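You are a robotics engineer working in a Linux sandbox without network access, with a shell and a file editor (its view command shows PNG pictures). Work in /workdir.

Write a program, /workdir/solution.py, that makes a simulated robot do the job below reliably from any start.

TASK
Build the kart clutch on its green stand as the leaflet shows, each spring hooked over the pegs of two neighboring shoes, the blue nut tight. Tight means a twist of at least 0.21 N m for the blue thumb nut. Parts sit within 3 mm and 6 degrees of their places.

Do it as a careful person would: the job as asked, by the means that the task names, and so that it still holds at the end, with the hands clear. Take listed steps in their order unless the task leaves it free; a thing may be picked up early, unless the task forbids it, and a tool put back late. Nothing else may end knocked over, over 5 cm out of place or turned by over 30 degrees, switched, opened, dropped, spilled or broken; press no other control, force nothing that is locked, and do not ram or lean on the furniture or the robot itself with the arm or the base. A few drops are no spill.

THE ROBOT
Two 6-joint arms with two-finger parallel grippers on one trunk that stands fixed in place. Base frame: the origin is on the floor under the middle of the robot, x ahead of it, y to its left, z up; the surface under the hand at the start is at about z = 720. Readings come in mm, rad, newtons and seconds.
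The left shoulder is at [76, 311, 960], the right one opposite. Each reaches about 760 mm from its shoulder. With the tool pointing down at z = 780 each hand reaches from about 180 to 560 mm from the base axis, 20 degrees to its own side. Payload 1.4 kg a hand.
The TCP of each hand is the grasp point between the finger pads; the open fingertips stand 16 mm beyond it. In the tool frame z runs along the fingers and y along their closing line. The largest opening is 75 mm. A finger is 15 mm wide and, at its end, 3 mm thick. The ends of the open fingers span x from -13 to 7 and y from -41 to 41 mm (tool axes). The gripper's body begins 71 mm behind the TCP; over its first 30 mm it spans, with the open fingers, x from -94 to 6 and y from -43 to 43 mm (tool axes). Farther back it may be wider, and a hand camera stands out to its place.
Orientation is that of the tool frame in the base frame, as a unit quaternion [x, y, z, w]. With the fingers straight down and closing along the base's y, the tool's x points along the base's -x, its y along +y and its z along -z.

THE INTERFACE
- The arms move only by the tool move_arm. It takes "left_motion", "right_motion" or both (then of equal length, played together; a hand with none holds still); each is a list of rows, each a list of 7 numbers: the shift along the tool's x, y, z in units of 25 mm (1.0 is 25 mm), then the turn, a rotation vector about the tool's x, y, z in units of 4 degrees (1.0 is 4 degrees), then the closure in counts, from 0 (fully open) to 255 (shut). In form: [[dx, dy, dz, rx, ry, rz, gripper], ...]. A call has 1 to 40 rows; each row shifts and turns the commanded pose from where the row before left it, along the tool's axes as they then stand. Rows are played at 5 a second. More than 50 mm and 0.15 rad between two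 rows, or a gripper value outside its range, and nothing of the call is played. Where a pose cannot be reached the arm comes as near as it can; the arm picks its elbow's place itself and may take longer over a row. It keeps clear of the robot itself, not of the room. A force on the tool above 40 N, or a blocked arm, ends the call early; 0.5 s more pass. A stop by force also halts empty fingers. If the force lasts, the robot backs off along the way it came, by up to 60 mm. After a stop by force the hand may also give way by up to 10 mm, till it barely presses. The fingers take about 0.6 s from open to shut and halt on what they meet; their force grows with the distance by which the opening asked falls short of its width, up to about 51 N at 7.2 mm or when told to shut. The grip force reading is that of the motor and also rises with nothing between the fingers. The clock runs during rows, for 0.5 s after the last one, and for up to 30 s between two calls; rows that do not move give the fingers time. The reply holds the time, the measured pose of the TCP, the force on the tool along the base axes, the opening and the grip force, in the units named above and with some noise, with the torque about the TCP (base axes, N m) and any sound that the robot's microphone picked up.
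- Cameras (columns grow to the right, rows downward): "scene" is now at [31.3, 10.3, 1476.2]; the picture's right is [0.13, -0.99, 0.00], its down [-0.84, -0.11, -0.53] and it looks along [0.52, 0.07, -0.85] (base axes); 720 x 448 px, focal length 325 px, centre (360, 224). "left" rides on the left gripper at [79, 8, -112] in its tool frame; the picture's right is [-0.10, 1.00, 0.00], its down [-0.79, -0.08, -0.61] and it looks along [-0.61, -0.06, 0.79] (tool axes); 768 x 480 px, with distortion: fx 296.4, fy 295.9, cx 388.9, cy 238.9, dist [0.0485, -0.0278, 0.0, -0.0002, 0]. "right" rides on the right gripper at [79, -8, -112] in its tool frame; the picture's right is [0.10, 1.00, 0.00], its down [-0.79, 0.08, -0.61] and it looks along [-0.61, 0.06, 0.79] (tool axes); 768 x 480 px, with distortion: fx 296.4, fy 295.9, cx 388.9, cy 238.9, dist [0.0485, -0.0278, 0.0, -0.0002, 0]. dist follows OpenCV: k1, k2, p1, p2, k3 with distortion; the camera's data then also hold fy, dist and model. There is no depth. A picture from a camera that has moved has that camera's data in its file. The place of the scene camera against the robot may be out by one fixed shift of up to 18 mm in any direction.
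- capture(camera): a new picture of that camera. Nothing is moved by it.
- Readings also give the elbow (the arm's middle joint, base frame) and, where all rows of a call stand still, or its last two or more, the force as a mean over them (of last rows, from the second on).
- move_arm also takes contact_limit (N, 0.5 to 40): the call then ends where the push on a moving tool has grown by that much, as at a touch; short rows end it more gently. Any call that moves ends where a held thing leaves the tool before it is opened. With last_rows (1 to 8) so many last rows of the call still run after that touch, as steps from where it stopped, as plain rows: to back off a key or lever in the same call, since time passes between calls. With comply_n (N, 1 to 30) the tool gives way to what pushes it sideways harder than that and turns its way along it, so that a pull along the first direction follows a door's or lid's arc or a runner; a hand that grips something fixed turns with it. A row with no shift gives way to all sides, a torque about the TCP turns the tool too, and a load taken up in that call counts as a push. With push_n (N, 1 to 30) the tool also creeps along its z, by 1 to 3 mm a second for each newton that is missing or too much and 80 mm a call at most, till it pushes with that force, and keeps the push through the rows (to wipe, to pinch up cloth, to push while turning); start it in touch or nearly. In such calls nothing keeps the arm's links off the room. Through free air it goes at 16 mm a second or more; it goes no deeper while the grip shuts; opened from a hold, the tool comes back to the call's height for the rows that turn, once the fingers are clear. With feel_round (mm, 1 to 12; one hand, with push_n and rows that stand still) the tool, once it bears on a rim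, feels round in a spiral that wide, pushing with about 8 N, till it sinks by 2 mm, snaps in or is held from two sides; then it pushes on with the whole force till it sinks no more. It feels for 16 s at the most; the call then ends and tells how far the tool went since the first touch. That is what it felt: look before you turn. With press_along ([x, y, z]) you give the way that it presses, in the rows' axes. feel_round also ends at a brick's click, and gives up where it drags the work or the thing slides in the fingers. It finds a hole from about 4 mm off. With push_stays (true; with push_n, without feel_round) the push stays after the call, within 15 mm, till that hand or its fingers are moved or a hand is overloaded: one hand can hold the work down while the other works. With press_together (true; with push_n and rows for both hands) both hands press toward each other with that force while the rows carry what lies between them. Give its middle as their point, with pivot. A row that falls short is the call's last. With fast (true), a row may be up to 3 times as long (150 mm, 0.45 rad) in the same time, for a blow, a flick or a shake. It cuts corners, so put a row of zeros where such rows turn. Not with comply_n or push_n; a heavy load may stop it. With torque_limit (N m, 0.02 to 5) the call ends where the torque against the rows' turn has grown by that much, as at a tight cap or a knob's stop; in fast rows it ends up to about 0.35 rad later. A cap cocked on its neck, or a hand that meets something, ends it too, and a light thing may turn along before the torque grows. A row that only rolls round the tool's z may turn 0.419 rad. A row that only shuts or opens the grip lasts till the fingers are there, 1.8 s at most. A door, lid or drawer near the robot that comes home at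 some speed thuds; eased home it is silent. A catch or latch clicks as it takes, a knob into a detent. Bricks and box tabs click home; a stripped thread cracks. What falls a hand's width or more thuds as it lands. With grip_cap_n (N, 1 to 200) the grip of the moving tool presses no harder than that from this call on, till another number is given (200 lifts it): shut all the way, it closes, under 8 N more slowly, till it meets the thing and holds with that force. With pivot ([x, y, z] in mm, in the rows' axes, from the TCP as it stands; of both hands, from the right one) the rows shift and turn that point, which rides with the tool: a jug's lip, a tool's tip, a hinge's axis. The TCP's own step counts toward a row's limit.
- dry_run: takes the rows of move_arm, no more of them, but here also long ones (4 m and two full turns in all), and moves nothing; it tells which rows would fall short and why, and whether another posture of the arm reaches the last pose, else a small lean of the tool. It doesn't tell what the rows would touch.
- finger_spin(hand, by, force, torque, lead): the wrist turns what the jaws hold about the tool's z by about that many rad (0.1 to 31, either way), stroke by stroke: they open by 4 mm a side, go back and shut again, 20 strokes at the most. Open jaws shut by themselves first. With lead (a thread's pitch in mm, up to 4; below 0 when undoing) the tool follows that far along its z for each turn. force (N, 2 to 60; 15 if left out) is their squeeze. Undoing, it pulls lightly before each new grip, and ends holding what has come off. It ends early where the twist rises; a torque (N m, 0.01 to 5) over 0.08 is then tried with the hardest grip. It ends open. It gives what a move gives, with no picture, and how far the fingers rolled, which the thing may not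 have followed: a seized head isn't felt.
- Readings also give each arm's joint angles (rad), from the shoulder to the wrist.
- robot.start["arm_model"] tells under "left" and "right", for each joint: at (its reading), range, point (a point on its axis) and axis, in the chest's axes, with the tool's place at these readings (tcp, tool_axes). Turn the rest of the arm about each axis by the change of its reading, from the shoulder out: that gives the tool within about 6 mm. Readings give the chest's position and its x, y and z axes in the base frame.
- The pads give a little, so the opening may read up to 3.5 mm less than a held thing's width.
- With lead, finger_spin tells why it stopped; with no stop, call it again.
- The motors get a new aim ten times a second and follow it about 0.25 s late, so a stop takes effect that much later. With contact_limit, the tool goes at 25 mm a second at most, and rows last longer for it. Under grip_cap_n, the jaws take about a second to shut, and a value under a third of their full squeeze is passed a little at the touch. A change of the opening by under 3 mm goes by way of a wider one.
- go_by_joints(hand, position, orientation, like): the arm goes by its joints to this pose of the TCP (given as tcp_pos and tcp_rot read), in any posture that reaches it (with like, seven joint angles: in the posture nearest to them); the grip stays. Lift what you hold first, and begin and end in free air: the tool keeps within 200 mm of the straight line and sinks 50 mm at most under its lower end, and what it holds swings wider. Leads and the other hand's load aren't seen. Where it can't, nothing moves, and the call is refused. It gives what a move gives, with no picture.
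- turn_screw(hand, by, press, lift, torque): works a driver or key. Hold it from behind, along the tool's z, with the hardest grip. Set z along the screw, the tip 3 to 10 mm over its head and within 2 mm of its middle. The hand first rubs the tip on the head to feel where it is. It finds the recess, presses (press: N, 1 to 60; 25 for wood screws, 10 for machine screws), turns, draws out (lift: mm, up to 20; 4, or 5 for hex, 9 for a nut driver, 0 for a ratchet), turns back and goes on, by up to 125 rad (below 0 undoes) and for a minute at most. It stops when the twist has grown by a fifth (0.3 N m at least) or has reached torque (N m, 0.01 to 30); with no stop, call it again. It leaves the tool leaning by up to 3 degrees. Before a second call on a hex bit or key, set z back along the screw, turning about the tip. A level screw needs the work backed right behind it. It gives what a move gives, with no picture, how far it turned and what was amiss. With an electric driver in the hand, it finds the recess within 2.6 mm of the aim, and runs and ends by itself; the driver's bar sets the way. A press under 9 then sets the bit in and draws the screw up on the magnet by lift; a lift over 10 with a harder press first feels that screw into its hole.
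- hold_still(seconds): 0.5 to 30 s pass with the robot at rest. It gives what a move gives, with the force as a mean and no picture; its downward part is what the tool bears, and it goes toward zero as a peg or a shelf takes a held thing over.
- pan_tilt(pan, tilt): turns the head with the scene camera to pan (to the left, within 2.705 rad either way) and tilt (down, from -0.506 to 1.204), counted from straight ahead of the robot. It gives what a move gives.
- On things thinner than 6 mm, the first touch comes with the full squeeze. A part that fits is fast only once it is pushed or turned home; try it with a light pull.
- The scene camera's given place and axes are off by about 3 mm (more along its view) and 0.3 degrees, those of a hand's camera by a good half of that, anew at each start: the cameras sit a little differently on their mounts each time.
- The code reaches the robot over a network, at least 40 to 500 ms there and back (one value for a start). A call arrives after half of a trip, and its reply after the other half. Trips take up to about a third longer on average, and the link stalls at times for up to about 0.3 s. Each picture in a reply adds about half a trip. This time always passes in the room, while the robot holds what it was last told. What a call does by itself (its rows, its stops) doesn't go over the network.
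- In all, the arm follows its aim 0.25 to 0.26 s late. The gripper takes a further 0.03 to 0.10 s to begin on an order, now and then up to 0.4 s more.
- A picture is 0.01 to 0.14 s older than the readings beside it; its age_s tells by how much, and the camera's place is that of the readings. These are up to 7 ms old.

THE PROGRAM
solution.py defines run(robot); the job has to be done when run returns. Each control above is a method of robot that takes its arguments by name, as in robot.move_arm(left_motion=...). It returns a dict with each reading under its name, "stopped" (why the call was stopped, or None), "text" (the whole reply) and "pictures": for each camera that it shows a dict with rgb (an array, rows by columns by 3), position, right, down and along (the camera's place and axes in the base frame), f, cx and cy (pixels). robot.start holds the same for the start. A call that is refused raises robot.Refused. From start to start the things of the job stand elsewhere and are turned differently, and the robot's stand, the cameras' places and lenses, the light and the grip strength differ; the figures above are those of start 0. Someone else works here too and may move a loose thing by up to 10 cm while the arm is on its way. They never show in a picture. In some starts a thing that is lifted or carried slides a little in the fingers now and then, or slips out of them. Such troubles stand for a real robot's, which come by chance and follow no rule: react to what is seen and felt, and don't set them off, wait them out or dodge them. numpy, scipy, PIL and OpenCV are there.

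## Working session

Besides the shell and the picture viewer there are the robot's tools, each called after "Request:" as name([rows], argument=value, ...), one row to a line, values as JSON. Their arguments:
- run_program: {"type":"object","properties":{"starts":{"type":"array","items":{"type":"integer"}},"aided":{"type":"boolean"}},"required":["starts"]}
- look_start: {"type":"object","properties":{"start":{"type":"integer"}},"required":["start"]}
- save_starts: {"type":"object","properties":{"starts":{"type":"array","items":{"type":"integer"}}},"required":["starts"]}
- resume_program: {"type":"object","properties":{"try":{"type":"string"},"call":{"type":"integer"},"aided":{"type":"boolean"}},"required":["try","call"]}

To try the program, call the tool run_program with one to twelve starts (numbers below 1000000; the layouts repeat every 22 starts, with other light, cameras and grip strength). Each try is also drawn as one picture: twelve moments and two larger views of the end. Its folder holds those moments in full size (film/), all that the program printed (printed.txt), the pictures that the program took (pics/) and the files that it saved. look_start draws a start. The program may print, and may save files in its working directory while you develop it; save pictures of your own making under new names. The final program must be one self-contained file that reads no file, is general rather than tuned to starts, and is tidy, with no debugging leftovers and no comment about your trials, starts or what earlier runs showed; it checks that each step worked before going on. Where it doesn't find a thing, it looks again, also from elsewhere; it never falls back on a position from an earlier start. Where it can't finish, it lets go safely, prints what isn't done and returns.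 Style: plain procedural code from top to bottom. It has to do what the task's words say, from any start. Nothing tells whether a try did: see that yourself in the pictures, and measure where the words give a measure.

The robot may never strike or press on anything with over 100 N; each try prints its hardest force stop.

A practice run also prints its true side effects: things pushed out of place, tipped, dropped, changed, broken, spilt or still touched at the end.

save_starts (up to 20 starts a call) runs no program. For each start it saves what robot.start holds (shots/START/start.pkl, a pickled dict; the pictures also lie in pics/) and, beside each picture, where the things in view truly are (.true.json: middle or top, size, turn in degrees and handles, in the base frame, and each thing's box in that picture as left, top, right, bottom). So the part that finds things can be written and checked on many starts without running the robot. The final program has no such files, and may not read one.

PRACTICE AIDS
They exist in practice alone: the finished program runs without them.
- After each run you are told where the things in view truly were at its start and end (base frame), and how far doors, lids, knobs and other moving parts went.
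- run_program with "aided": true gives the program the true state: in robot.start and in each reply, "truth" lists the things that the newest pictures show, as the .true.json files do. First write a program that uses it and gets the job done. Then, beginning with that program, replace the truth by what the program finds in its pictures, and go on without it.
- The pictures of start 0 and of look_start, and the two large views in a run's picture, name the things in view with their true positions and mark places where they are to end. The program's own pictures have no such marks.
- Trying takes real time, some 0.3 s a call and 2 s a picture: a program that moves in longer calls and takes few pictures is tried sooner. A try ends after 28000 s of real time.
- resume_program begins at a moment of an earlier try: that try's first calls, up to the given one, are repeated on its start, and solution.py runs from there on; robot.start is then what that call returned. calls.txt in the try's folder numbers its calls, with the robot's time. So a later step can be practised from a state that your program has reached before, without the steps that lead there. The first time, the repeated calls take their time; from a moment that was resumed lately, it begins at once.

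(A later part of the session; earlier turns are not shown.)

```bash
cd /workdir && cat src/mot.py src/know.py
```

```text
# How far each joint lags behind its command: bare friction, more for each N m that it bears, and the sag for each N m.
FRICTION = np.array([[4.8, 5, 3, 13.5, 11.3, 13.5], [0, 2.4, 3, 9, 13, 0], [0, -0.3, -0.6, 0, -17, 0]]) * 1e-3
STIFFNESS = np.array([80.0, 80, 80, 10, 10, 10])
SURVEY = [(300, 480, 930, -5, 0, 0), (480, 470, 930, 30, -20, 0), (450, 350, 900, 15, 70, 0), (520, 280, 930, 35, 0, 10), (320, 290, 920, -5, -60, 0),
          (400, 150, 900, 5, -90, -10), (500, 80, 930, 30, 10, 0), (300, 60, 920, -5, 30, 10), (380, 100, 880, 20, 80, 0)]
PARK = (220, 560, 960, 0, 0, 0)


class Setback(Exception):
    """A step did not work out; the job looks again and has another go."""


def counts(opening):
    return float(np.clip(255 * (1 - opening / 75), 0, 255))


def read_joints(reply, hand):
    """The motor angles, sharpened by the finer reading of the tool's place."""
    q = joints(reply, hand)
    T, P, A = chain(hand, q)
    seen = read_pose(reply, hand)
    J = np.vstack([np.eye(6) / 7e-4, np.cross(A, T[:3, 3] - P).T / 0.1, A.T / 1e-3])
    r = np.r_[np.zeros(6), (seen[:3, 3] - T[:3, 3]) / 0.1, rotvec(seen[:3, :3] @ T[:3, :3].T) / 1e-3]
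    return q + np.linalg.lstsq(J, r, rcond=None)[0]


def follow(arm, q):
    """Keeps track of the side of its backlash on which each joint rests."""
    arm.slack = np.clip(arm.slack + (q - arm.q) / 2e-3, -1, 1)
    arm.q = q


def note(reply):
    for hand, arm in W.arm.items():
        follow(arm, read_joints(reply, hand))
        arm.opening = reply[hand + "_opening"]
    W.reply = reply
    return reply


def tool(hand):
    return true_tool(hand, W.arm[hand].q, W.arm[hand].slack)


def row(A, B):
    D = inv(A) @ B
    return np.round(np.r_[D[:3, 3] / 25, np.degrees(rotvec(D[:3, :3])) / 4], 3)


def play(hand, aims, **options):
    """Commands a list of joint angles, one a row. Tells whether all of them were played."""
    arm = W.arm[hand]
    rows, last = [], ik(hand, arm.aim)
    for q in aims:
        q = np.clip(q, np.maximum(LIMITS[:, 0] + 0.005, [-9, -9, 0.33, -9, -9, -9]), LIMITS[:, 1] - 0.005)
        whole = row(arm.aim, fk(hand, q))
        n = max(1, math.ceil(np.linalg.norm(whole[:3]) * 25 / 46), math.ceil(np.radians(np.linalg.norm(whole[3:]) * 4) / 0.138))
        for k in range(1, n + 1):
            step = row(arm.aim, fk(hand, last + (q - last) * k / n))
            rows.append(step.tolist() + [arm.grip])
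            arm.aim = arm.aim @ pose(rot(np.radians(4 * step[3:])), 25 * step[:3])
        last = q
    rows += [[0.0] * 6 + [arm.grip]] * 3
    for first in range(0, len(rows), 40):
        reply = note(W.robot.move_arm(**{hand + "_motion": rows[first:first + 40]}, **options))
        stopped = reply["stopped"] or "out of reach" in reply["text"]
        if stopped:
            say("STOP", hand, reply["stopped"], [l for l in reply["text"].split("\n") if not l.startswith(("left_", "right_", "chest", "head", "t:"))])  #D
            arm.aim, arm.doubt = fk(hand, arm.q), 0.6
        if arm.held and arm.opening < max(arm.hold.width - 4.5, 0.45 * arm.hold.width):
            name, arm.held, arm.load, W.last_seen = arm.held.kind, None, 0.0, tool(hand)[:3, 3]
            raise Setback("the %s slipped out of the fingers" % name)
        if stopped:
            return False
    return True


def lead(hand, path, push):
    """Aims for a path of motor angles: each joint is led by its friction, in the way that it moves, and by its share of load and push."""
    arm = W.arm[hand]
    aims, at = [], arm.q.copy()
    for q in path:
        moves = abs(q - at) > 1.2e-3
        arm.way = np.where(moves, np.sign(q - at), arm.way)
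        at = np.where(moves, q, at)
        T, P, A = chain(hand, q + W.model[hand][:6])
        lever = np.cross(A, T[:3, 3] - P)[:, 2] * 1e-3
        torque = gravity_torque(hand, q) - lever * (arm.load - push)
        aims.append(q + arm.way * (arm.friction + FRICTION[1] * abs(torque)) + FRICTION[2] * torque + lever * (arm.load - push) / STIFFNESS)
    return aims


def drive(hand, path, push=0.0, free=True, **options):
    """Follows a path of motor angles. In free air, what is left of the way improves the figures for friction and for the commanded pose."""
    arm = W.arm[hand]
    start = arm.q  #D
    done = play(hand, lead(hand, path, push), **options)
    DRIVES.append((hand, start, path[-1], ik(hand, arm.aim), arm.q, arm.way, arm.load, push, free and done, len(path), arm.friction.copy()))  #D
    if done and free:
        miss = path[-1] - arm.q
        arm.friction = np.clip(arm.friction + 0.06 * np.clip(miss, -0.005, 0.005) * arm.way, FRICTION[0] - 0.005, FRICTION[0] + 0.005)
        arm.aim, arm.doubt = fk(hand, ik(hand, arm.aim) - arm.doubt * miss / max(1, abs(miss).max() / 0.03)), max(0.2, 0.7 * arm.doubt)
    return done


def eased(length, angle, step):
    """Shares of a way, row by row, that start and end gently."""
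    n = math.ceil(max(length / step, angle / 0.125) * 1.25) + 1
    speed = np.minimum(1, np.minimum(np.arange(1, n + 1) / 2, np.arange(n, 0, -1) ** 1.5 / 6))
    return np.cumsum(speed) / speed.sum()


def joint_path(hand, a, b, step=44.0):
    T = [fk(hand, a + (b - a) * k / 4) for k in range(5)]
    length = max(np.linalg.norm(q[:3, 3] - p[:3, 3]) for p, q in zip(T, T[1:])) * 4
    angle = max(np.linalg.norm(rotvec(p[:3, :3].T @ q[:3, :3])) for p, q in zip(T, T[1:])) * 4
    return [a + (b - a) * s for s in eased(length, angle, step)]


def angles(hand, T):
    q = motor_angles(hand, T)
    if margin(q) < -0.06:
        raise Setback("out of reach")
    return q


def line(hand, A, B, step):
    """Motor angles along a straight way between two tool poses."""
    shift, spin = B[:3, 3] - A[:3, 3], rotvec(B[:3, :3] @ A[:3, :3].T)
    return [angles(hand, pose(rot(spin * s) @ A[:3, :3], A[:3, 3] + shift * s)) for s in eased(np.linalg.norm(shift), np.linalg.norm(spin), step)]


def move(hand, T, step=20.0, **options):
    return drive(hand, line(hand, tool(hand), T, step), **options)


def set_grip(hand, opening, **options):
    arm = W.arm[hand]
    arm.grip = counts(opening)
    note(W.robot.move_arm(**{hand + "_motion": [[0.0] * 6 + [arm.grip]]}, **options))


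def posture(hand, x, y, z, tilt, roll, lean):
    s = SIDE[hand]
    R = tool_axes(math.atan2(s * (y - 300), x - 60), math.radians(tilt)) @ rot([math.radians(lean) * s, 0, 0]) @ rot([0, 0, math.radians(roll) * s])
    return ik(hand, pose(R, [x, y * s, z]))


def swing(hand, q):
    return drive(hand, joint_path(hand, W.arm[hand].q, q))


def shoot(camera):
    pic = W.robot.capture(camera=camera)["pictures"][camera]
    K, dist = lens(pic)
    shot = SimpleNamespace(hand=camera, rgb=pic["rgb"], K=K, dist=dist, C=W.head @ camera_pose(pic), given=camera_pose(pic))
    if camera in SIDE:
        arm = W.arm[camera]
        shot.q, shot.slack, shot.scatter, shot.opening = arm.q, arm.slack, np.zeros(6), arm.opening
        if camera not in W.mount:
            return shot
        shot.C = model_camera(shot)[0]
    return prepare(shot)


def wake(robot):
    W.robot, W.reply, W.mount, W.head, W.things, W.built, W.relays, W.last_seen = robot, robot.start, {}, np.eye(4), [], [], 0, None
    W.model = {hand: MODEL_MEAN.copy() for hand in SIDE}
    W.arm = {}
    for hand in SIDE:
        q = read_joints(robot.start, hand)
        W.arm[hand] = SimpleNamespace(q=q, aim=fk(hand, q), slack=np.zeros(6), way=np.ones(6), friction=FRICTION[0].copy(), doubt=0.4,
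                                      grip=0.0, opening=75.0, load=0.0, held=None, parked=True)


def nominal_mount(shots):
    """Where a hand's camera is said to sit on its tool; the places given with its pictures are all out by one shift."""
    tools = [fk(s.hand, s.q) for s in shots]
    A = np.vstack([np.c_[T[:3, :3], np.eye(3)] for T in tools] + [0.15 * np.eye(6)[3:]])
    place = np.linalg.lstsq(A, np.concatenate([s.given[:3, 3] - T[:3, 3] for s, T in zip(shots, tools)] + [np.zeros(3)]), rcond=None)[0][:3]
    return pose(Rotation.from_matrix([T[:3, :3].T @ s.given[:3, :3] for s, T in zip(shots, tools)]).mean().as_matrix(), place)


def survey():
    """Takes pictures of the bench from many postures and calibrates both arms with them."""
    shots = []
    for hand in SIDE:
        swing(hand, posture(hand, *PARK))
    for hand in SIDE:
        own = []
        for view in SURVEY:
            swing(hand, posture(hand, *view))
            own.append(shoot(hand))
        swing(hand, posture(hand, *PARK))
        W.mount[hand] = nominal_mount(own)
        measure_mount(own)
        for s in own:
            s.C = model_camera(s)[0]
        shots += own
    used = calibrate(shots)
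    say("calibrated", used)  #D
    return [prepare(s) for s in shots]
def at_height(xy, z):
    return np.c_[xy, np.full(len(xy), z)]


def middle(part):
    return apply(part.T, [0, 0, part.shape.height / 2])


def upright(part):
    return part.T[2, 2] > 0.9


def without(things, *some):
    return [part for part in things if not any(part is other for other in some)]


def neighbours(part, within):
    return [other for other in without(W.things, part) if np.linalg.norm(middle(other)[:2] - middle(part)[:2]) < within + other.shape.radius]


def ground(xy):
    """The height of what a small thing would rest on at these places: the bench, the board with its ribs, the stand's base."""
    heights = np.zeros(len(xy))
    for base in W.things:
        if base.kind in ("board", "stand"):
            cell = np.clip(np.round((apply(inv(base.T), at_height(xy, TABLE))[:, :2] + base.shape.half) * 4).astype(int), 0, 8 * base.shape.half - 1)
            heights = np.maximum(heights, base.shape.relief[cell[:, 1], cell[:, 0]])
    return TABLE + heights


def stances(part, floor):
    """The poses in which a thing may rest at about its place, a list for each way to rest."""
    centre = np.r_[middle(part)[:2], floor]
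    period = KINDS[part.kind].period
    ways = [[turn(a, centre) for a in np.arange(0, period or 1e-3, min(0.26, 4 / part.shape.radius))]]
    if part.kind in ("weight", "bush"):
        ways.append([turn(a, centre) @ pose(rot([0, math.pi / 2, 0]), [-part.shape.height / 2, 0, part.shape.radius]) for a in np.arange(0, math.pi, 0.2)])
    return ways


def refit(shot, part, others, shift=3.0, height=0.6):
    """A resting thing's pose fitted to a picture, and how well that agrees."""
    spin = 0.1 if KINDS[part.kind].period or not upright(part) else 1e-4
    move, agree = fit(shot, [part], pose(None, middle(part)), [shift, shift, height, 1e-3, 1e-3, spin], others)
    return move @ part.T, agree


def track(shot, part, radius):
    """Follows a thing whose way of resting is known to where a picture shows it. Tells whether it was there."""
    others = neighbours(part, part.shape.radius + 40)
    T, agree = refit(shot, thing(part.kind, search(shot, part, radius, [part.T], others) if radius else part.T), others)
    show(shot, [thing(part.kind, T)], others, "track %s %.2f" % (part.kind, agree))  #D
    if agree > 0.4:
        part.T = T
    return agree > 0.4


def locate(shots, part, radius):
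    """Finds out how a thing rests near its place: it is sought in the first picture and checked in the others."""
    others = neighbours(part, part.shape.radius + 40)
    small, centre = part.shape.radius < 25, middle(part)[:2]
    floors = np.unique(ground(np.vstack([arc(radius + 5, centre), arc(radius / 2, centre), centre]))) if small else [TABLE]
    best = (part.T, 0.0)
    for floor in [z for z in floors if z < TABLE + 20]:
        for poses in stances(part, floor):
            found = thing(part.kind, search(shots[0], thing(part.kind, poses[0]), radius, poses, others))
            found.T, agree = refit(shots[0], found, others)
            agree = np.mean([agree] + [refit(shot, found, others, 2.0)[1] for shot in shots[1:]]) * (1 if upright(found) else 0.9)
            points = apply(found.T, part.shape.points)
            foot = points[points[:, 2] < points[:, 2].min() + 1, :2]
            if small and ground(np.vstack([foot, foot.mean(0)])).max() != floor:
                agree *= 0.7
            if agree > best[1]:
                best = (found.T, agree)
    show(shots[0], [thing(part.kind, best[0])], others, "%s %.2f" % (part.kind, best[1]))  #D
    part.sure = best[1] > 0.36
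    if part.sure:
        part.T = best[0]


def flat_side(shot, part):
    """For each quarter turn of the stand or the plate, how well the picture agrees with the flat of its shaft or bore."""
    scores = []
    for a in QUARTERS:
        trial = thing(part.kind, part.T @ turn(a))
        points, along, at = visible_edges(shot, [trial])
        top = (part.shape.owner[at] == 2) & (part.shape.points[at, 2] == part.shape.prisms[2].high)
        agree = 0.0
        if top.sum() > 15:
            agree = align(shot, lambda move: (points[top], along[top]), pose(None, points[top].mean(0)), [0.4, 0.4, 0.3, 1e-3, 1e-3, 0.01], 1.2)[1]
        scores.append(agree)
        show(shot, [trial], (), "flat %.2f" % agree, around=part.shape.prisms[2].high)  #D
    return np.array(scores)


def best_views(shots, part):
    """The picture that shows a thing whole and largest, and the best one from another side."""
    def worth(shot):
        uv = np.round(project(shot, at_height(arc(part.shape.radius + 20, middle(part)[:2]), TABLE + 10))).astype(int)
        seen = shot.free[np.clip(uv[:, 1], 0, 479), np.clip(uv[:, 0], 0, 767)].mean() * ~hidden(at_height([middle(part)[:2]], TABLE + 18), shot.C[:3, 3], tall)[0]
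        offset = shot.C[:3, 3] - middle(part)
        return seen ** 3 * offset[2] / (offset @ offset)

    tall = [other for other in neighbours(part, 60) if other.shape.height > 30]
    worths = np.array([worth(shot) for shot in shots])
    first, *rest = [shots[k] for k in np.argsort(-worths) if worths[k] >= 0.3 * worths.max()]
    way = unit(first.C[:3, 3] - middle(part))
    return [first] + [shot for shot in rest if unit(shot.C[:3, 3] - middle(part)) @ way < 0.9][:1]


def first_look(shots, scene):
    """Finds all things in the scene picture, measures them in the hands' pictures, and lines the scene camera up with these."""
    wanted = {name: sort.count for name, sort in KINDS.items()}
    W.things, pairs = spot(scene, wanted, [])[0], []
    for part in W.things:
        if part.kind in ("stand", "drum", "plate", "guard", "nut", "spacer"):
            rough = middle(part)[:2]
            locate(best_views(shots, part)[:1], part, 45)
            pairs += [(rough, middle(part)[:2])] * bool(part.sure)
    A = cv2.estimateAffinePartial2D(*np.float32(pairs).transpose(1, 0, 2).copy(), ransacReprojThreshold=8)[0] if len(pairs) > 2 else None
    if A is not None:
        eye = scene.C[:3, 3]
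        target = np.r_[A @ np.r_[eye[:2], 1], TABLE + (eye[2] - TABLE) * math.hypot(*A[:, 0])]
        W.head = turn(heading(A[:, 0]), target) @ pose(None, -eye)
        scene.C = W.head @ scene.C
        say("head", target - eye, math.degrees(heading(A[:, 0])), [round(float(np.linalg.norm(A @ np.r_[a, 1] - b)), 1) for a, b in pairs])  #D
    W.things, W.bench = spot(scene, wanted, [])
    for part in W.things:
        locate(best_views(shots, part), part, 30 if part.kind == "board" else 12)
```

```bash
cd /workdir && cat src/plan.py src/job.py
```

```text
TILTS = np.radians([0, 12, -12, 24, -24, 36, 45, 51, 57])
UPEND = math.radians(50)
AROUND = np.radians(np.arange(0, 360, 15))
ALONG = np.radians([0, 180])
RELAY_COST = 4.0


def hold(at, floor, width, gape, ways=AROUND, touch=True, cost=0.0, final=True):
    """A way to hold a part: where, how high the fingertips are, its width there, and how much wider the fingers come down.
    touch: the fingertips rest on something. final: it can be mounted like this."""
    return SimpleNamespace(at=at, floor=floor, width=width, gape=gape, ways=ways, touch=touch, cost=cost, final=final)


HOLDS = {
    "spacer": [hold((0, 0), 0, 29.6, 12)],
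    "plate": [hold((0, 0), 4.8, 27.2, 11)],
    "shoe": [hold((PEG[0], 0), 16, 30.4, 10, ALONG), hold((0, 0), 3, 25.6, 14, ALONG + math.pi / 2, touch=False, final=False),
             hold(PEG, 16, 2.7, 9, cost=3, final=False), hold(PEG * [1, -1], 16, 2.7, 9, cost=3, final=False)],
    "weight": [hold((0, 0), 14, 8.8, 14, touch=False)],
    "spring": [hold((x, 0), 0, 7.1, 11, ALONG, cost=abs(x) / 10) for x in (0, -4, 4)],
    "bush": [hold((0, 0), 22, 24.7, 16, touch=False)],
    "guard": [hold((0, 0), 1.3, 32.6, 14)],
    "drum": [hold((0, 0), 37.5, 41, 14, AROUND[::2] + math.pi / 12, touch=False)],
    "washer": [hold((0, 0), -3, 29.4, 12, touch=False), hold((0, 0), 0, 29.4, 12, cost=1)],
    "nut": [hold((0, 0), 5, 31.8, 14, touch=False)],
}
LYING_HOLDS = {name: [hold((side * x, 0), floor, width, 12, [way], touch=not floor, final=False) for side, way in zip((-1, 1), ALONG)]
               for name, x, floor, width in (("weight", 6, 0, 8.8), ("bush", 8, 5, 24.7))}


def stance(part):
    """The level frame in which a thing's holds are given."""
    if upright(part):
        return part.T
    return turn(heading(part.T[:, 2]), middle(part) - part.shape.radius * UP)


def grip_pose(grip, way, tilt):
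    R = tool_axes(way, tilt)
    x = np.clip(6.5 * math.tan(tilt), -4, 5)
    return pose(R, np.r_[grip.at, grip.floor + abs(math.sin(tilt)) * (6 - abs(x))] - R @ (TIP + [x, 0, 0]))


def strain(hand, T):
    """How awkward a pose, and the way up from it, are for an arm."""
    cost = 0.0
    for rise in (0, 90):
        q = ik(hand, shifted(T, rise * UP - W.model[hand][6:9]))
        room = margin(None if q is None else q - W.model[hand][:6])
        if room < 0.04 or not rise and T[0, 3] < 400 and min(above_base(T), above_base(fk(hand, q - W.model[hand][:6]))) < 0:
            return math.inf
        cost = max(cost, 0.06 / room + 0.15 * q[5] ** 2 + 0.1 * q[0] ** 2 + 0.3 * (q[4] - math.pi / 2) ** 2)
    return cost


def cloud_near(at, things):
    """Points of the things that a hand working at a place could touch."""
    points = np.vstack([apply(part.T, part.shape.cloud) for part in things] + [np.zeros((0, 3))])
    away = np.linalg.norm(points[:, :2] - at[:2], axis=1)
    return points[(away < 190) & (points[:, 2] > at[2] - 30)]


def crowding(T, opening, cloud):
    if clearance(shifted(T, 2.5 * UP), opening, cloud) < 1:
        return math.inf
    return 3 * max(0, 1 - clearance(shifted(T, 7 * UP), opening, cloud) / 6) ** 2


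def mounting(hand, grip, G, seats):
    """The easiest way to bring a part to one of the seats, held with the tool at G: cost, seat, its turn there, and the drop at the end."""
    best = SimpleNamespace(cost=math.inf)
    for seat in seats:
        for a in seat.step.turns - (heading(G[:, 1]) if len(seat.step.turns) > 2 else 0):
            T = seat.T @ turn(a) @ G
            cost = strain(hand, T)
            for drop in seat.step.drops if cost < best.cost else ():
                total = cost + 0.15 * drop + crowding(shifted(T, drop * UP), grip.width + 4, seat.cloud)
                if total < best.cost:
                    eye = apply(T, W.mount[hand][:3, 3]) + seat.step.depth * UP
                    total += 6 * max(0, math.acos(unit(eye - seat.T[:3, 3])[2]) - 0.6) * seat.step.aside
                    total += 2 * hidden(at_height(arc(5, seat.T[:2, 3]), seat.T[2, 3] + seat.step.depth + 3), eye, W.built[:1]).mean() * seat.step.aside
                if total < best.cost:
                    best = SimpleNamespace(cost=total, hand=hand, step=seat.step, place=seat.place, turn=a, drop=drop)
    return best


def taking(part, seats, memo, bound=math.inf, hands=SIDE):
    """The easiest way to take a thing: so that it can be mounted at once, or, with no seats given, just to shift it."""
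    best = SimpleNamespace(cost=bound, hand=None)
    frame = stance(part)
    own = apply(part.T, part.shape.cloud)
    cloud = np.vstack([own, cloud_near(frame[:3, 3], [other for other in W.things if other is not part])])
    for k, grip in enumerate((HOLDS if upright(part) else LYING_HOLDS)[part.kind]):
        for tilt, hand, way in itertools.product(TILTS, hands, grip.ways) if grip.final or not seats else ():
            cost = grip.cost + (tilt / 0.6) ** 2 * (1 if seats else 0.3) + 3 * (not upright(part) and tilt < UPEND)
            key = (hand, k, tilt, way * (not seats or len(seats[0].step.turns) <= 2))
            if cost + memo.get(key, 0) >= best.cost:
                continue
            G = grip_pose(grip, way, tilt)
            cost += strain(hand, frame @ G)
            if seats and cost < best.cost:
                if key not in memo:
                    memo[key] = mounting(hand, grip, G, seats).cost
                cost += memo[key]
            if cost < best.cost:
                cost += crowding(frame @ G, grip.width + grip.gape, cloud)
            if cost < best.cost and clearance(shifted(frame @ G, 2.5 * UP), grip.width + 4, own) > 0.5:
                best = SimpleNamespace(cost=cost, hand=hand, part=part, grip=grip, way=way, tilt=tilt)
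    return best


def choose(parts, seats):
    """Which of the parts to take next, and how."""
    memo, best = {}, SimpleNamespace(cost=math.inf, hand=None)
    for part in parts:
        plan = taking(part, seats, memo, best.cost)
        best = plan if plan.hand else best
    for part in parts:
        plan = taking(part, [], {}, best.cost - RELAY_COST - 2 * W.relays)
        if plan.hand:
            plan.cost += RELAY_COST + 2 * W.relays
            best = plan
    return best


def free_places(hand, part):
    """Some clear places on the bench, handy for this arm and for the stand."""
    places = W.bench[:, :2]
    room = np.full(len(places), 200.0)
    for other in W.things:
        edge = apply(other.T, other.shape.cloud[::4])[:, :2]
        room = np.minimum(room, cdist(places, edge).min(1) - 0.3 * other.shape.height)
    chosen = []
    for hands in ([hand], SIDE, [hand], SIDE, [hand], SIDE):
        cost = sum(((np.linalg.norm(places - [60, 300 * SIDE[h]], axis=1) - 390) / 100) ** 2 for h in {hand, *hands})
        cost += (ramp(room - part.shape.radius, 70, 10) * 2) ** 2 + np.linalg.norm(places - W.built[0].T[:2, 3], axis=1) / 300
        cost[(room < part.shape.radius + 8) | (cdist(places, chosen + [[0, 0]]).min(1) < 50)] = math.inf
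        if cost.min() < math.inf:
            chosen.append(places[cost.argmin()])
    return chosen


def relay(hand, seats):
    """Where to set the held part down so that it is easy to mount from there: the tool's pose."""
    arm = W.arm[hand]
    part, memo, best = arm.held, {}, (math.inf, None)
    tilts = [arm.tilt] if arm.standing else [arm.tilt, arm.tilt - math.pi / 2][:1 + (arm.tilt > UPEND)]
    for place, tilt in itertools.product(free_places(hand, part), tilts):
        cloud = cloud_near(np.r_[place, TABLE], W.things)
        options = []
        for azimuth in AROUND[::2]:
            T = pose(tool_axes(azimuth, tilt))
            rested = thing(part.kind, T @ inv(arm.grasp))
            by = np.r_[place - middle(rested)[:2], TABLE - apply(rested.T, part.shape.points)[:, 2].min()]
            T, rested.T = shifted(T, by), shifted(rested.T, by)
            options.append((strain(hand, T) + crowding(shifted(T, max(0, -arm.hold.floor) * UP), arm.hold.width + 10, cloud), azimuth, T, rested))
        for cost, _, T, rested in sorted(options)[:1 if upright(rested) and not KINDS[part.kind].period else None]:
            if cost < best[0]:
                spare = 20 + 10 * (not upright(rested))
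                cost += taking(rested, seats, memo, min(spare, best[0] - cost)).cost if upright(rested) else spare + taking(rested, [], {}, 20).cost
            if cost < best[0] - 1e-6:
                best = (cost, T)
    return best[1]


def step(name, places, turns, depth, drops=(0,), aside=False):
    """One step of the leaflet: the part's places on the stand, the turns in which it fits, how deep it goes on, and how far it may be let fall."""
    return SimpleNamespace(kind=name, places=places, turns=np.array(turns), depth=depth, drops=drops, aside=aside)


STEPS = [
    step("spacer", [turn(0, (0, 0, 30))], AROUND, 65, (1, 5, 9, 14)),
    step("plate", [turn(0, (0, 0, 38))], [0], 57),
    step("shoe", [turn(a) @ turn(0, (LUG, 0, 42.8)) for a in QUARTERS], [0], 13.2, aside=True),
    step("weight", [turn(a) @ turn(0, (LUG + POCKET[0], POCKET[1], 42.8)) for a in QUARTERS], AROUND, 16, (3, 6, 9), aside=True),
    step("spring", [turn(a + math.pi / 4) @ turn(math.pi / 2, (38.2, 0, 58.8)) for a in QUARTERS], ALONG, 4, aside=True),
    step("bush", [turn(0, (0, 0, 56))], AROUND, 39),
    step("guard", [turn(0, (0, 0, 68))], AROUND, 27.8),
    step("drum", [turn(0, (0, 0, 46))], AROUND, 18),
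    step("washer", [turn(0, (0, 0, 96))], AROUND, 14, (0, 3.5)),
    step("nut", [turn(0, (0, 0, 99))], AROUND, 11),
]


def seat_pose(this, k):
    """Where the part of a step belongs, by what is known of the parts that carry it."""
    T = W.built[0].T @ this.places[k]
    shoes = {part.place: part.T for part in W.built if part.kind == "shoe"}
    if this.kind == "weight":
        return shoes[k] @ turn(0, (*POCKET, 0))
    if this.kind == "spring":
        a, b = apply(shoes[k], [*PEG, 16]), apply(shoes[(k + 1) % 4], [*PEG * [1, -1], 16])
        return turn(heading(b - a), (a + b) / 2)
    if this.kind == "shoe":
        return next(part.T for part in W.built if part.kind == "plate") @ inv(STEPS[1].places[0]) @ this.places[k]
    return T


def open_seats(this):
    taken = [part.place for part in W.built if part.kind == this.kind]
    seats = [SimpleNamespace(step=this, place=k, T=seat_pose(this, k)) for k in range(len(this.places)) if k not in taken]
    for seat in seats:
        seat.cloud = cloud_near(seat.T[:3, 3] + (HOLDS[this.kind][0].floor + 20) * UP, W.things)
    return seats
def lacking():
    """How many things of each kind have no known place."""
    known = [part.kind for part in W.things if part.sure] + [arm.held.kind for arm in W.arm.values() if arm.held]
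    return {name: sort.count - known.count(name) for name, sort in KINDS.items() if sort.count > known.count(name)}


def wide_views():
    """Yields pictures of the bench: from the head, then from the hands, first of where a thing was last seen."""
    for hand in SIDE:
        park(hand)
    yield shoot("scene")
    if W.last_seen is not None:
        yield from itertools.islice(inspect(np.r_[W.last_seen[:2], TABLE], 280), 3)
    for hand, view in itertools.product(SIDE, SURVEY):
        if not W.arm[hand].held:
            travel(hand, true_tool(hand, posture(hand, *view)))
            yield shoot(hand)


def seek(name):
    """Looks for the things whose places are not known, until one of this kind is found."""
    known, false = lacking().get(name, 0), []
    for shot in wide_views():
        for part in spot(shot, lacking(), [part for part in W.things if part.sure] + false)[0]:
            W.things = [other for other in W.things if other.sure or other.kind != part.kind] + [part]
            shots = list(itertools.islice(inspect(middle(part), 190), 2))
            if shots:
                locate(shots, part, 15)
            say("seek", part.kind, part.T[:3, 3], part.sure)  #D
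            false += [part] * (not part.sure)
        if lacking().get(name, 0) < known:
            W.things = [part for part in W.things if part.sure or part.kind in lacking()]
            return
    raise Setback("the %s cannot be found" % name)


def deliver(hand, seats):
    """Mounts the held part, or sets it down where it can be taken better."""
    arm = W.arm[hand]
    plan = mounting(hand, arm.hold, arm.grasp, seats) if arm.mountable else SimpleNamespace(cost=math.inf)
    if plan.cost + (arm.tilt / 0.6) ** 2 < 6 + 2 * W.relays:
        say("mount", arm.held.kind, plan.place, "cost %.1f" % plan.cost, "psi %.0f" % (math.degrees(heading(goal(plan, 0)[:, 1])) - 90))  #D
        start_nut(plan) if plan.step.kind == "nut" else mount(plan)
        W.relays = 0
    else:
        say("relay", arm.held.kind, plan.cost)  #D
        W.relays += 1
        set_down(hand, relay(hand, seats))


def advance(this):
    """Does the next thing that a step of the leaflet needs."""
    holding = [hand for hand, arm in W.arm.items() if arm.held]
    parts = [part for part in without(W.things, *W.built) if part.kind == this.kind]
    if holding:
        deliver(holding[0], open_seats(this))
    elif this.kind in lacking():
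        seek(this.kind)
    elif not W.built[0].oriented:
        orient(W.built[0])
    elif this.kind == "plate" and not parts[0].oriented:
        orient(parts[0])
    else:
        plan = choose([part for part in parts if part.sure], open_seats(this))
        if not plan.hand:
            raise missing(parts[0])
        say("pick", this.kind, plan.part.T[:3, 3], plan.hand, "w", plan.grip.width, "tilt %.0f way %.0f cost %.1f" % (math.degrees(plan.tilt), math.degrees(plan.way), plan.cost))  #D
        pick(plan)


def begin(robot):
    wake(robot)
    shots = survey()
    robot.pan_tilt(pan=0.1, tilt=1.0)
    first_look(shots, shoot("scene"))
    W.built = W.things[:1]


def build(steps):
    for this in steps:
        setbacks = 0
        while open_seats(this):
            checkpoint(this)  #D
            try:
                advance(this)
            except Setback as trouble:
                say("SETBACK", trouble)  #D
                setbacks += 1
                if setbacks > 2 + len(this.places):
                    raise


def run(robot):
    robot = harness(robot)  #D
    begin(robot)
    build(STEPS)
```

```bash
cd /workdir && cat src/act.py
```

```text
def carried(hand):
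    """The held part where the arm has it now."""
    arm = W.arm[hand]
    arm.held.T = tool(hand) @ inv(arm.grasp)
    return arm.held


def headroom(hand, poses, gap=18.0):
    """How far each pose has to rise for the hand and its load to pass over all things near."""
    arm = W.arm[hand]
    points = np.vstack(gripper_corners(75) + ([apply(inv(arm.grasp), arm.held.shape.tops * [1, 1, 0])] if arm.held else []))
    tops = np.vstack([apply(part.T, part.shape.tops) for part in W.things])
    needs = []
    for T in poses:
        p = apply(T, points)
        near = tops[np.linalg.norm(tops[:, :2] - T[:2, 3], axis=1) < 260]
        needs.append(np.where(cdist(p[:, :2], near[:, :2]) < 50, near[:, 2], TABLE).max(1, initial=TABLE + 38) + gap - p[:, 2])
    return np.maximum(np.max(needs, 1), [max(0, 10 - above_base(T)) for T in poses])


def travel(hand, T):
    """Goes straight up, across over all things, and stops above a pose, as low as is safe. An empty hand opens on the way."""
    arm = W.arm[hand]
    for other in SIDE:
        if other != hand:
            park(other)
    arm.parked = False
    start = tool(hand)
    a, b = (shifted(P, rise * UP) for P, rise in zip((start, T), headroom(hand, (start, T))))
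    poses = [a] + [true_tool(hand, q) for q in joint_path(hand, angles(hand, a), angles(hand, b), 40)]
    k = np.arange(len(poses))
    rises = (headroom(hand, poses) - 22 * np.maximum(0, abs(k[:, None] - k) - 1)).max(1)
    poses = [shifted(P, max(rise, 0) * UP) for P, rise in zip(poses, rises)]
    up = line(hand, start, poses[0], 30)
    across = [angles(hand, P) for P in poses[1:]] + (line(hand, poses[-1], b, 25) if rises[-1] > 3 else [])
    if arm.grip and not arm.held:
        drive(hand, up)
        up, arm.grip = [], 0.0
    if not drive(hand, up + across):
        raise Setback("the arm was stopped on its way")


def park(hand):
    if not W.arm[hand].parked:
        travel(hand, true_tool(hand, posture(hand, *PARK)))
        W.arm[hand].parked = True


def view_pose(hand, target, distance, azimuth, tilt):
    R = tool_axes(azimuth, tilt)
    return pose(R, target - R @ apply(W.mount[hand], unit([0, -0.35, 1]) * distance))


def inspect(target, distance):
    """Yields pictures of a place from as steeply above as the arms can get, each from another side."""
    views = []
    for hand, azimuth, tilt in itertools.product(SIDE, AROUND[::2], TILTS[:-2]):
        T = view_pose(hand, target, distance, azimuth, tilt)
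        cost = strain(hand, T) + 3 * tilt + 0.5 * W.arm[hand].parked
        if cost < math.inf and not W.arm[hand].held:
            views.append((cost, hand, T, unit(apply(T, W.mount[hand][:3, 3]) - target)))
    while views:
        _, hand, T, way = min(views, key=lambda view: view[0])
        travel(hand, T)
        yield shoot(hand)
        views = [(cost + 3 * (other != hand), other, T, w) for cost, other, T, w in views if w @ way < 0.88]


def missing(part):
    """Marks a loose thing's place as unknown."""
    part.sure, W.last_seen = part.kind == "stand", middle(part)
    return Setback("the %s is not where it was" % part.kind)


def orient(part):
    """Looks closely at the stand or the plate to see on which side its flat is."""
    for k, shot in enumerate(inspect(apply(part.T, [0, 0, part.shape.prisms[2].high]), 150)):
        if part.kind == "stand":
            measure_stand(shot.hand, shot, STEPS[0], 0)
        elif not track(shot, part, 6):
            raise missing(part)
        part.flats += flat_side(shot, part)
        say("flat", part.kind, part.flats, math.degrees(heading(part.T[:, 0])))  #D
        if k > 2 or k and np.diff(np.sort(part.flats))[-1] > 0.15:
            break
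    side = np.argmax(part.flats)
    part.T, part.flats, part.oriented = part.T @ turn(QUARTERS[side]), np.roll(part.flats, -side), True


def measure_held(hand, shot):
    """Fits the held part to a picture; if it is not where it was, it may have slid or swung. Tells how well the picture agrees."""
    arm = W.arm[hand]
    snap("held", shot, hand)  #D
    part, T = carried(hand), tool(hand)
    frame = turn(heading(T[:, 1]) - math.pi / 2, apply(T, TIP))
    spin = 0.03 if KINDS[part.kind].period else 1e-3
    start = search(shot, part, 7, [part.T]) @ inv(part.T)
    move, agree = fit(shot, [thing(part.kind, start @ part.T)], frame, [2.5, 1.0, 0.6, 0.005, 0.01, spin], spread=2.5)
    move = move @ start
    change = inv(frame) @ move @ frame  #D
    say("  held", "%.2f" % agree, change[:3, 3], np.degrees(rotvec(change[:3, :3])), "opening", arm.opening)  #D
    show(shot, [thing(part.kind, move @ part.T)], (), "held %.2f" % agree)  #D
    if agree > 0.3:
        arm.grasp = inv(move @ part.T) @ T
    return agree


def pick(plan):
    """Takes a part from the bench."""
    hand, part = plan.hand, plan.part
    arm = W.arm[hand]

    def grasp_pose(rise):
        return shifted(stance(part) @ grip_pose(plan.grip, plan.way, plan.tilt), rise * UP)

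    travel(hand, grasp_pose(30))
    shot = shoot(hand)
    if not track(shot, part, 8):
        raise missing(part)
    for other in without(neighbours(part, 60), *W.built):
        track(shot, other, 0)
    set_grip(hand, plan.grip.width + plan.grip.gape)
    move(hand, grasp_pose(16))
    if not track(shoot(hand), part, 0):
        raise missing(part)
    if plan.grip.touch:
        move(hand, grasp_pose(-2), 5, free=False)
    else:
        move(hand, grasp_pose(0), 5)
    say("  down", apply(tool(hand), TIP) - apply(grasp_pose(0), TIP))  #D
    set_grip(hand, 0)
    say("  grip", arm.opening, plan.grip.width, W.reply[hand + "_grasp_force"], apply(tool(hand), TIP) - apply(grasp_pose(0), TIP))  #D
    if not -4.5 < arm.opening - plan.grip.width < 2:
        set_grip(hand, plan.grip.width + plan.grip.gape)
        raise missing(part)
    arm.standing, arm.mountable = upright(part), plan.grip.final
    if not arm.standing and part.T[:3, 2] @ tool(hand)[:3, 2] > 0:
        part.T = part.T @ pose(rot([math.pi, 0, 0]), [0, 0, part.shape.height])
    arm.held, arm.hold, arm.tilt, arm.grasp, arm.load = part, plan.grip, plan.tilt, inv(part.T) @ grasp_pose(0), 9.81 * KINDS[part.kind].mass
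    W.things = without(W.things, part)
    move(hand, grasp_pose(25), 10)
    measure_held(hand, shoot(hand))


def let_go(hand, opening):
    arm = W.arm[hand]
    part = carried(hand)
    arm.held, arm.load = None, 0.0
    W.things.append(part)
    set_grip(hand, opening)
    return part


def set_down(hand, T):
    """Puts the held part on the bench."""
    arm = W.arm[hand]
    T = shifted(T, max(0, -arm.hold.floor) * UP)
    travel(hand, T)
    move(hand, shifted(T, 6 * UP))
    move(hand, shifted(T, -2.5 * UP), 5, free=False)
    say("  set down", apply(tool(hand), TIP) - apply(T, TIP))  #D
    part = let_go(hand, arm.hold.width + 12)
    if upright(part):
        part.T = turn(heading(part.T[:, 0]), np.r_[part.T[:2, 3], TABLE])
    move(hand, shifted(T, 25 * UP), 10)


def adjust(shot, group, sigma, others, turns=(0,)):
    """Fits mounted parts, as one, within the play of the first of them. Tells how well the picture agrees."""
    frame, best = group[0].T, (np.eye(4), 0.0)
    for a in turns:
        start = frame @ turn(a) @ inv(frame)
        move, agree = fit(shot, [thing(part.kind, start @ part.T) for part in group], start @ frame, sigma, without(others, *group), 2.0)
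        best = (move @ start, agree) if agree > best[1] else best
    change = inv(frame) @ best[0] @ frame  #D
    say("    adjust", group[0].kind, "%.2f" % best[1], change[:3, 3], "%.1f" % math.degrees(heading(change[:, 0])))  #D
    if best[1] > 0.3:
        for part in group:
            part.T = best[0] @ part.T
    return best[1]


def mounted(*kinds):
    return [part for part in W.built if part.kind in kinds]


def measure_stand(hand, shot, this, place):
    """Fits the stand with all that is on it to a picture, then the parts that carry a seat. Tells how well the picture agrees."""
    snap("stand", shot, hand, this.kind, place)  #D
    stand = W.built[0]
    others = ([carried(hand)] if W.arm[hand].held else []) + without(neighbours(stand, 120), *W.built)
    frame = turn(heading(stand.T[:, 0]), apply(stand.T, [0, 0, 60]))
    level = shifted(frame, -60 * UP) @ inv(stand.T)
    move, agree = fit(shot, [thing(part.kind, level @ part.T) for part in W.built], frame, [3, 3, 1.5, 0.004, 0.004, 0.01], others, 4.0)
    if agree > 0.25:
        for part in W.built:
            part.T = move @ level @ part.T
    change = inv(frame) @ move @ frame  #D
    say("  stand", "%.2f" % agree, stand.T[:3, 3], change[:3, 3], np.degrees(rotvec(change[:3, :3])))  #D
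    if mounted("plate") and this.kind in ("plate", "shoe", "weight", "spring"):
        adjust(shot, mounted("plate", "shoe", "weight", "spring"), [0.3, 0.3, 0.2, 1e-3, 1e-3, 0.02], others + W.built, np.radians([0, -2, 2, -4, 4, -6, 6][:7 if this.kind == "plate" else 3]))
        for shoe in mounted("shoe"):
            if (shoe.place - place) % 4 < (2 if this.kind == "spring" else 1):
                adjust(shot, [shoe] + [part for part in mounted("weight") if part.place == shoe.place], [0.8, 0.8, 0.15, 1e-3, 1e-3, 0.03], others + W.built)
    show(shot, W.built, others, "stand %.2f" % agree, 640)  #D
    return agree


def goal(plan, rise, aside=(0, 0), spin=0.0):
    """The tool's pose that has the held part so far above its seat."""
    return shifted(seat_pose(plan.step, plan.place) @ turn(plan.turn + spin), np.r_[aside, rise]) @ W.arm[plan.hand].grasp


def offset(plan):
    return carried(plan.hand).T[:3, 3] - seat_pose(plan.step, plan.place)[:3, 3]


def look(plan):
    shot = shoot(plan.hand)
    measure_stand(plan.hand, shot, plan.step, plan.place)
    measure_held(plan.hand, shot)


def approach(plan):
    """Brings the held part to just above where it has to go on."""
    travel(plan.hand, goal(plan, plan.step.depth + 5))
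    for rise in (16, 5):
        move(plan.hand, goal(plan, plan.step.depth + rise), 8)
        look(plan)


def engage(plan):
    """Lowers the held part until it goes on; where it bears on a rim, lifts it and tries a little to the side."""
    hand, depth = plan.hand, plan.step.depth
    for k in range(24):
        aside = 0.4 * math.sqrt(k) * np.array([math.cos(2.4 * k), math.sin(2.4 * k)])
        if k:
            move(hand, goal(plan, depth + 12, aside), 8, free=False)
            move(hand, goal(plan, depth + 4, aside), 3)
        if k % 3 == 2:
            look(plan)
        before = offset(plan) - depth * UP  #D
        move(hand, goal(plan, depth - min(12, depth + 6), aside), 3, free=False)
        say("  peck", aside, before, offset(plan) - depth * UP)  #D
        if offset(plan)[2] < max(depth - 6, 1.5):
            return True
    return False


def slide(plan):
    """Slides the held part down to its seat, rocking it where it sticks."""
    for _ in range(4):
        move(plan.hand, goal(plan, plan.drop or -6), 6, free=False)
        here = offset(plan)[2]
        say("  slid", offset(plan), plan.drop)  #D
        if here < plan.drop + 2.5:
            return True
        drive(plan.hand, [angles(plan.hand, goal(plan, here - 8, 4 * np.array([math.cos(a), math.sin(a)]))) for a in np.arange(14) * 0.9], free=False)
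        say("  wiggled", offset(plan))  #D
    return False


def mount(plan):
    """Brings the held part to its seat, lets go of it and checks that it sits there."""
    hand, this = plan.hand, plan.step
    arm = W.arm[hand]
    approach(plan)
    if not (engage(plan) and slide(plan)):
        move(hand, goal(plan, this.depth + 25), 8, free=False)
        arm.mountable = False
        for part in (arm.held, W.built[0]) if this.kind == "plate" else ():
            part.oriented, part.flats[0] = False, part.flats[0] - 0.15
        raise Setback("the %s does not go on" % this.kind)
    look(plan)  #D
    part = let_go(hand, arm.hold.width + 5)
    part.T, part.place = seat_pose(this, plan.place) @ turn(plan.turn), plan.place
    W.built.append(part)
    move(hand, shifted(tool(hand), 25 * UP), 10, free=False)
    shot = shoot(hand)
    measure_stand(hand, shot, this, plan.place)
    snap("seated", shot, hand)  #D
    move_, agree = fit(shot, [part], pose(None, middle(part)), [1, 1, 1, 1e-3, 1e-3, 0.03], without(W.built, part), 2.0)  #D
    say("  seated %.2f" % agree, apply(move_, middle(part)) - middle(part))  #D
    show(shot, [thing(part.kind, move_ @ part.T)], without(W.built, part), "seated %s %.2f" % (part.kind, agree))  #D
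```

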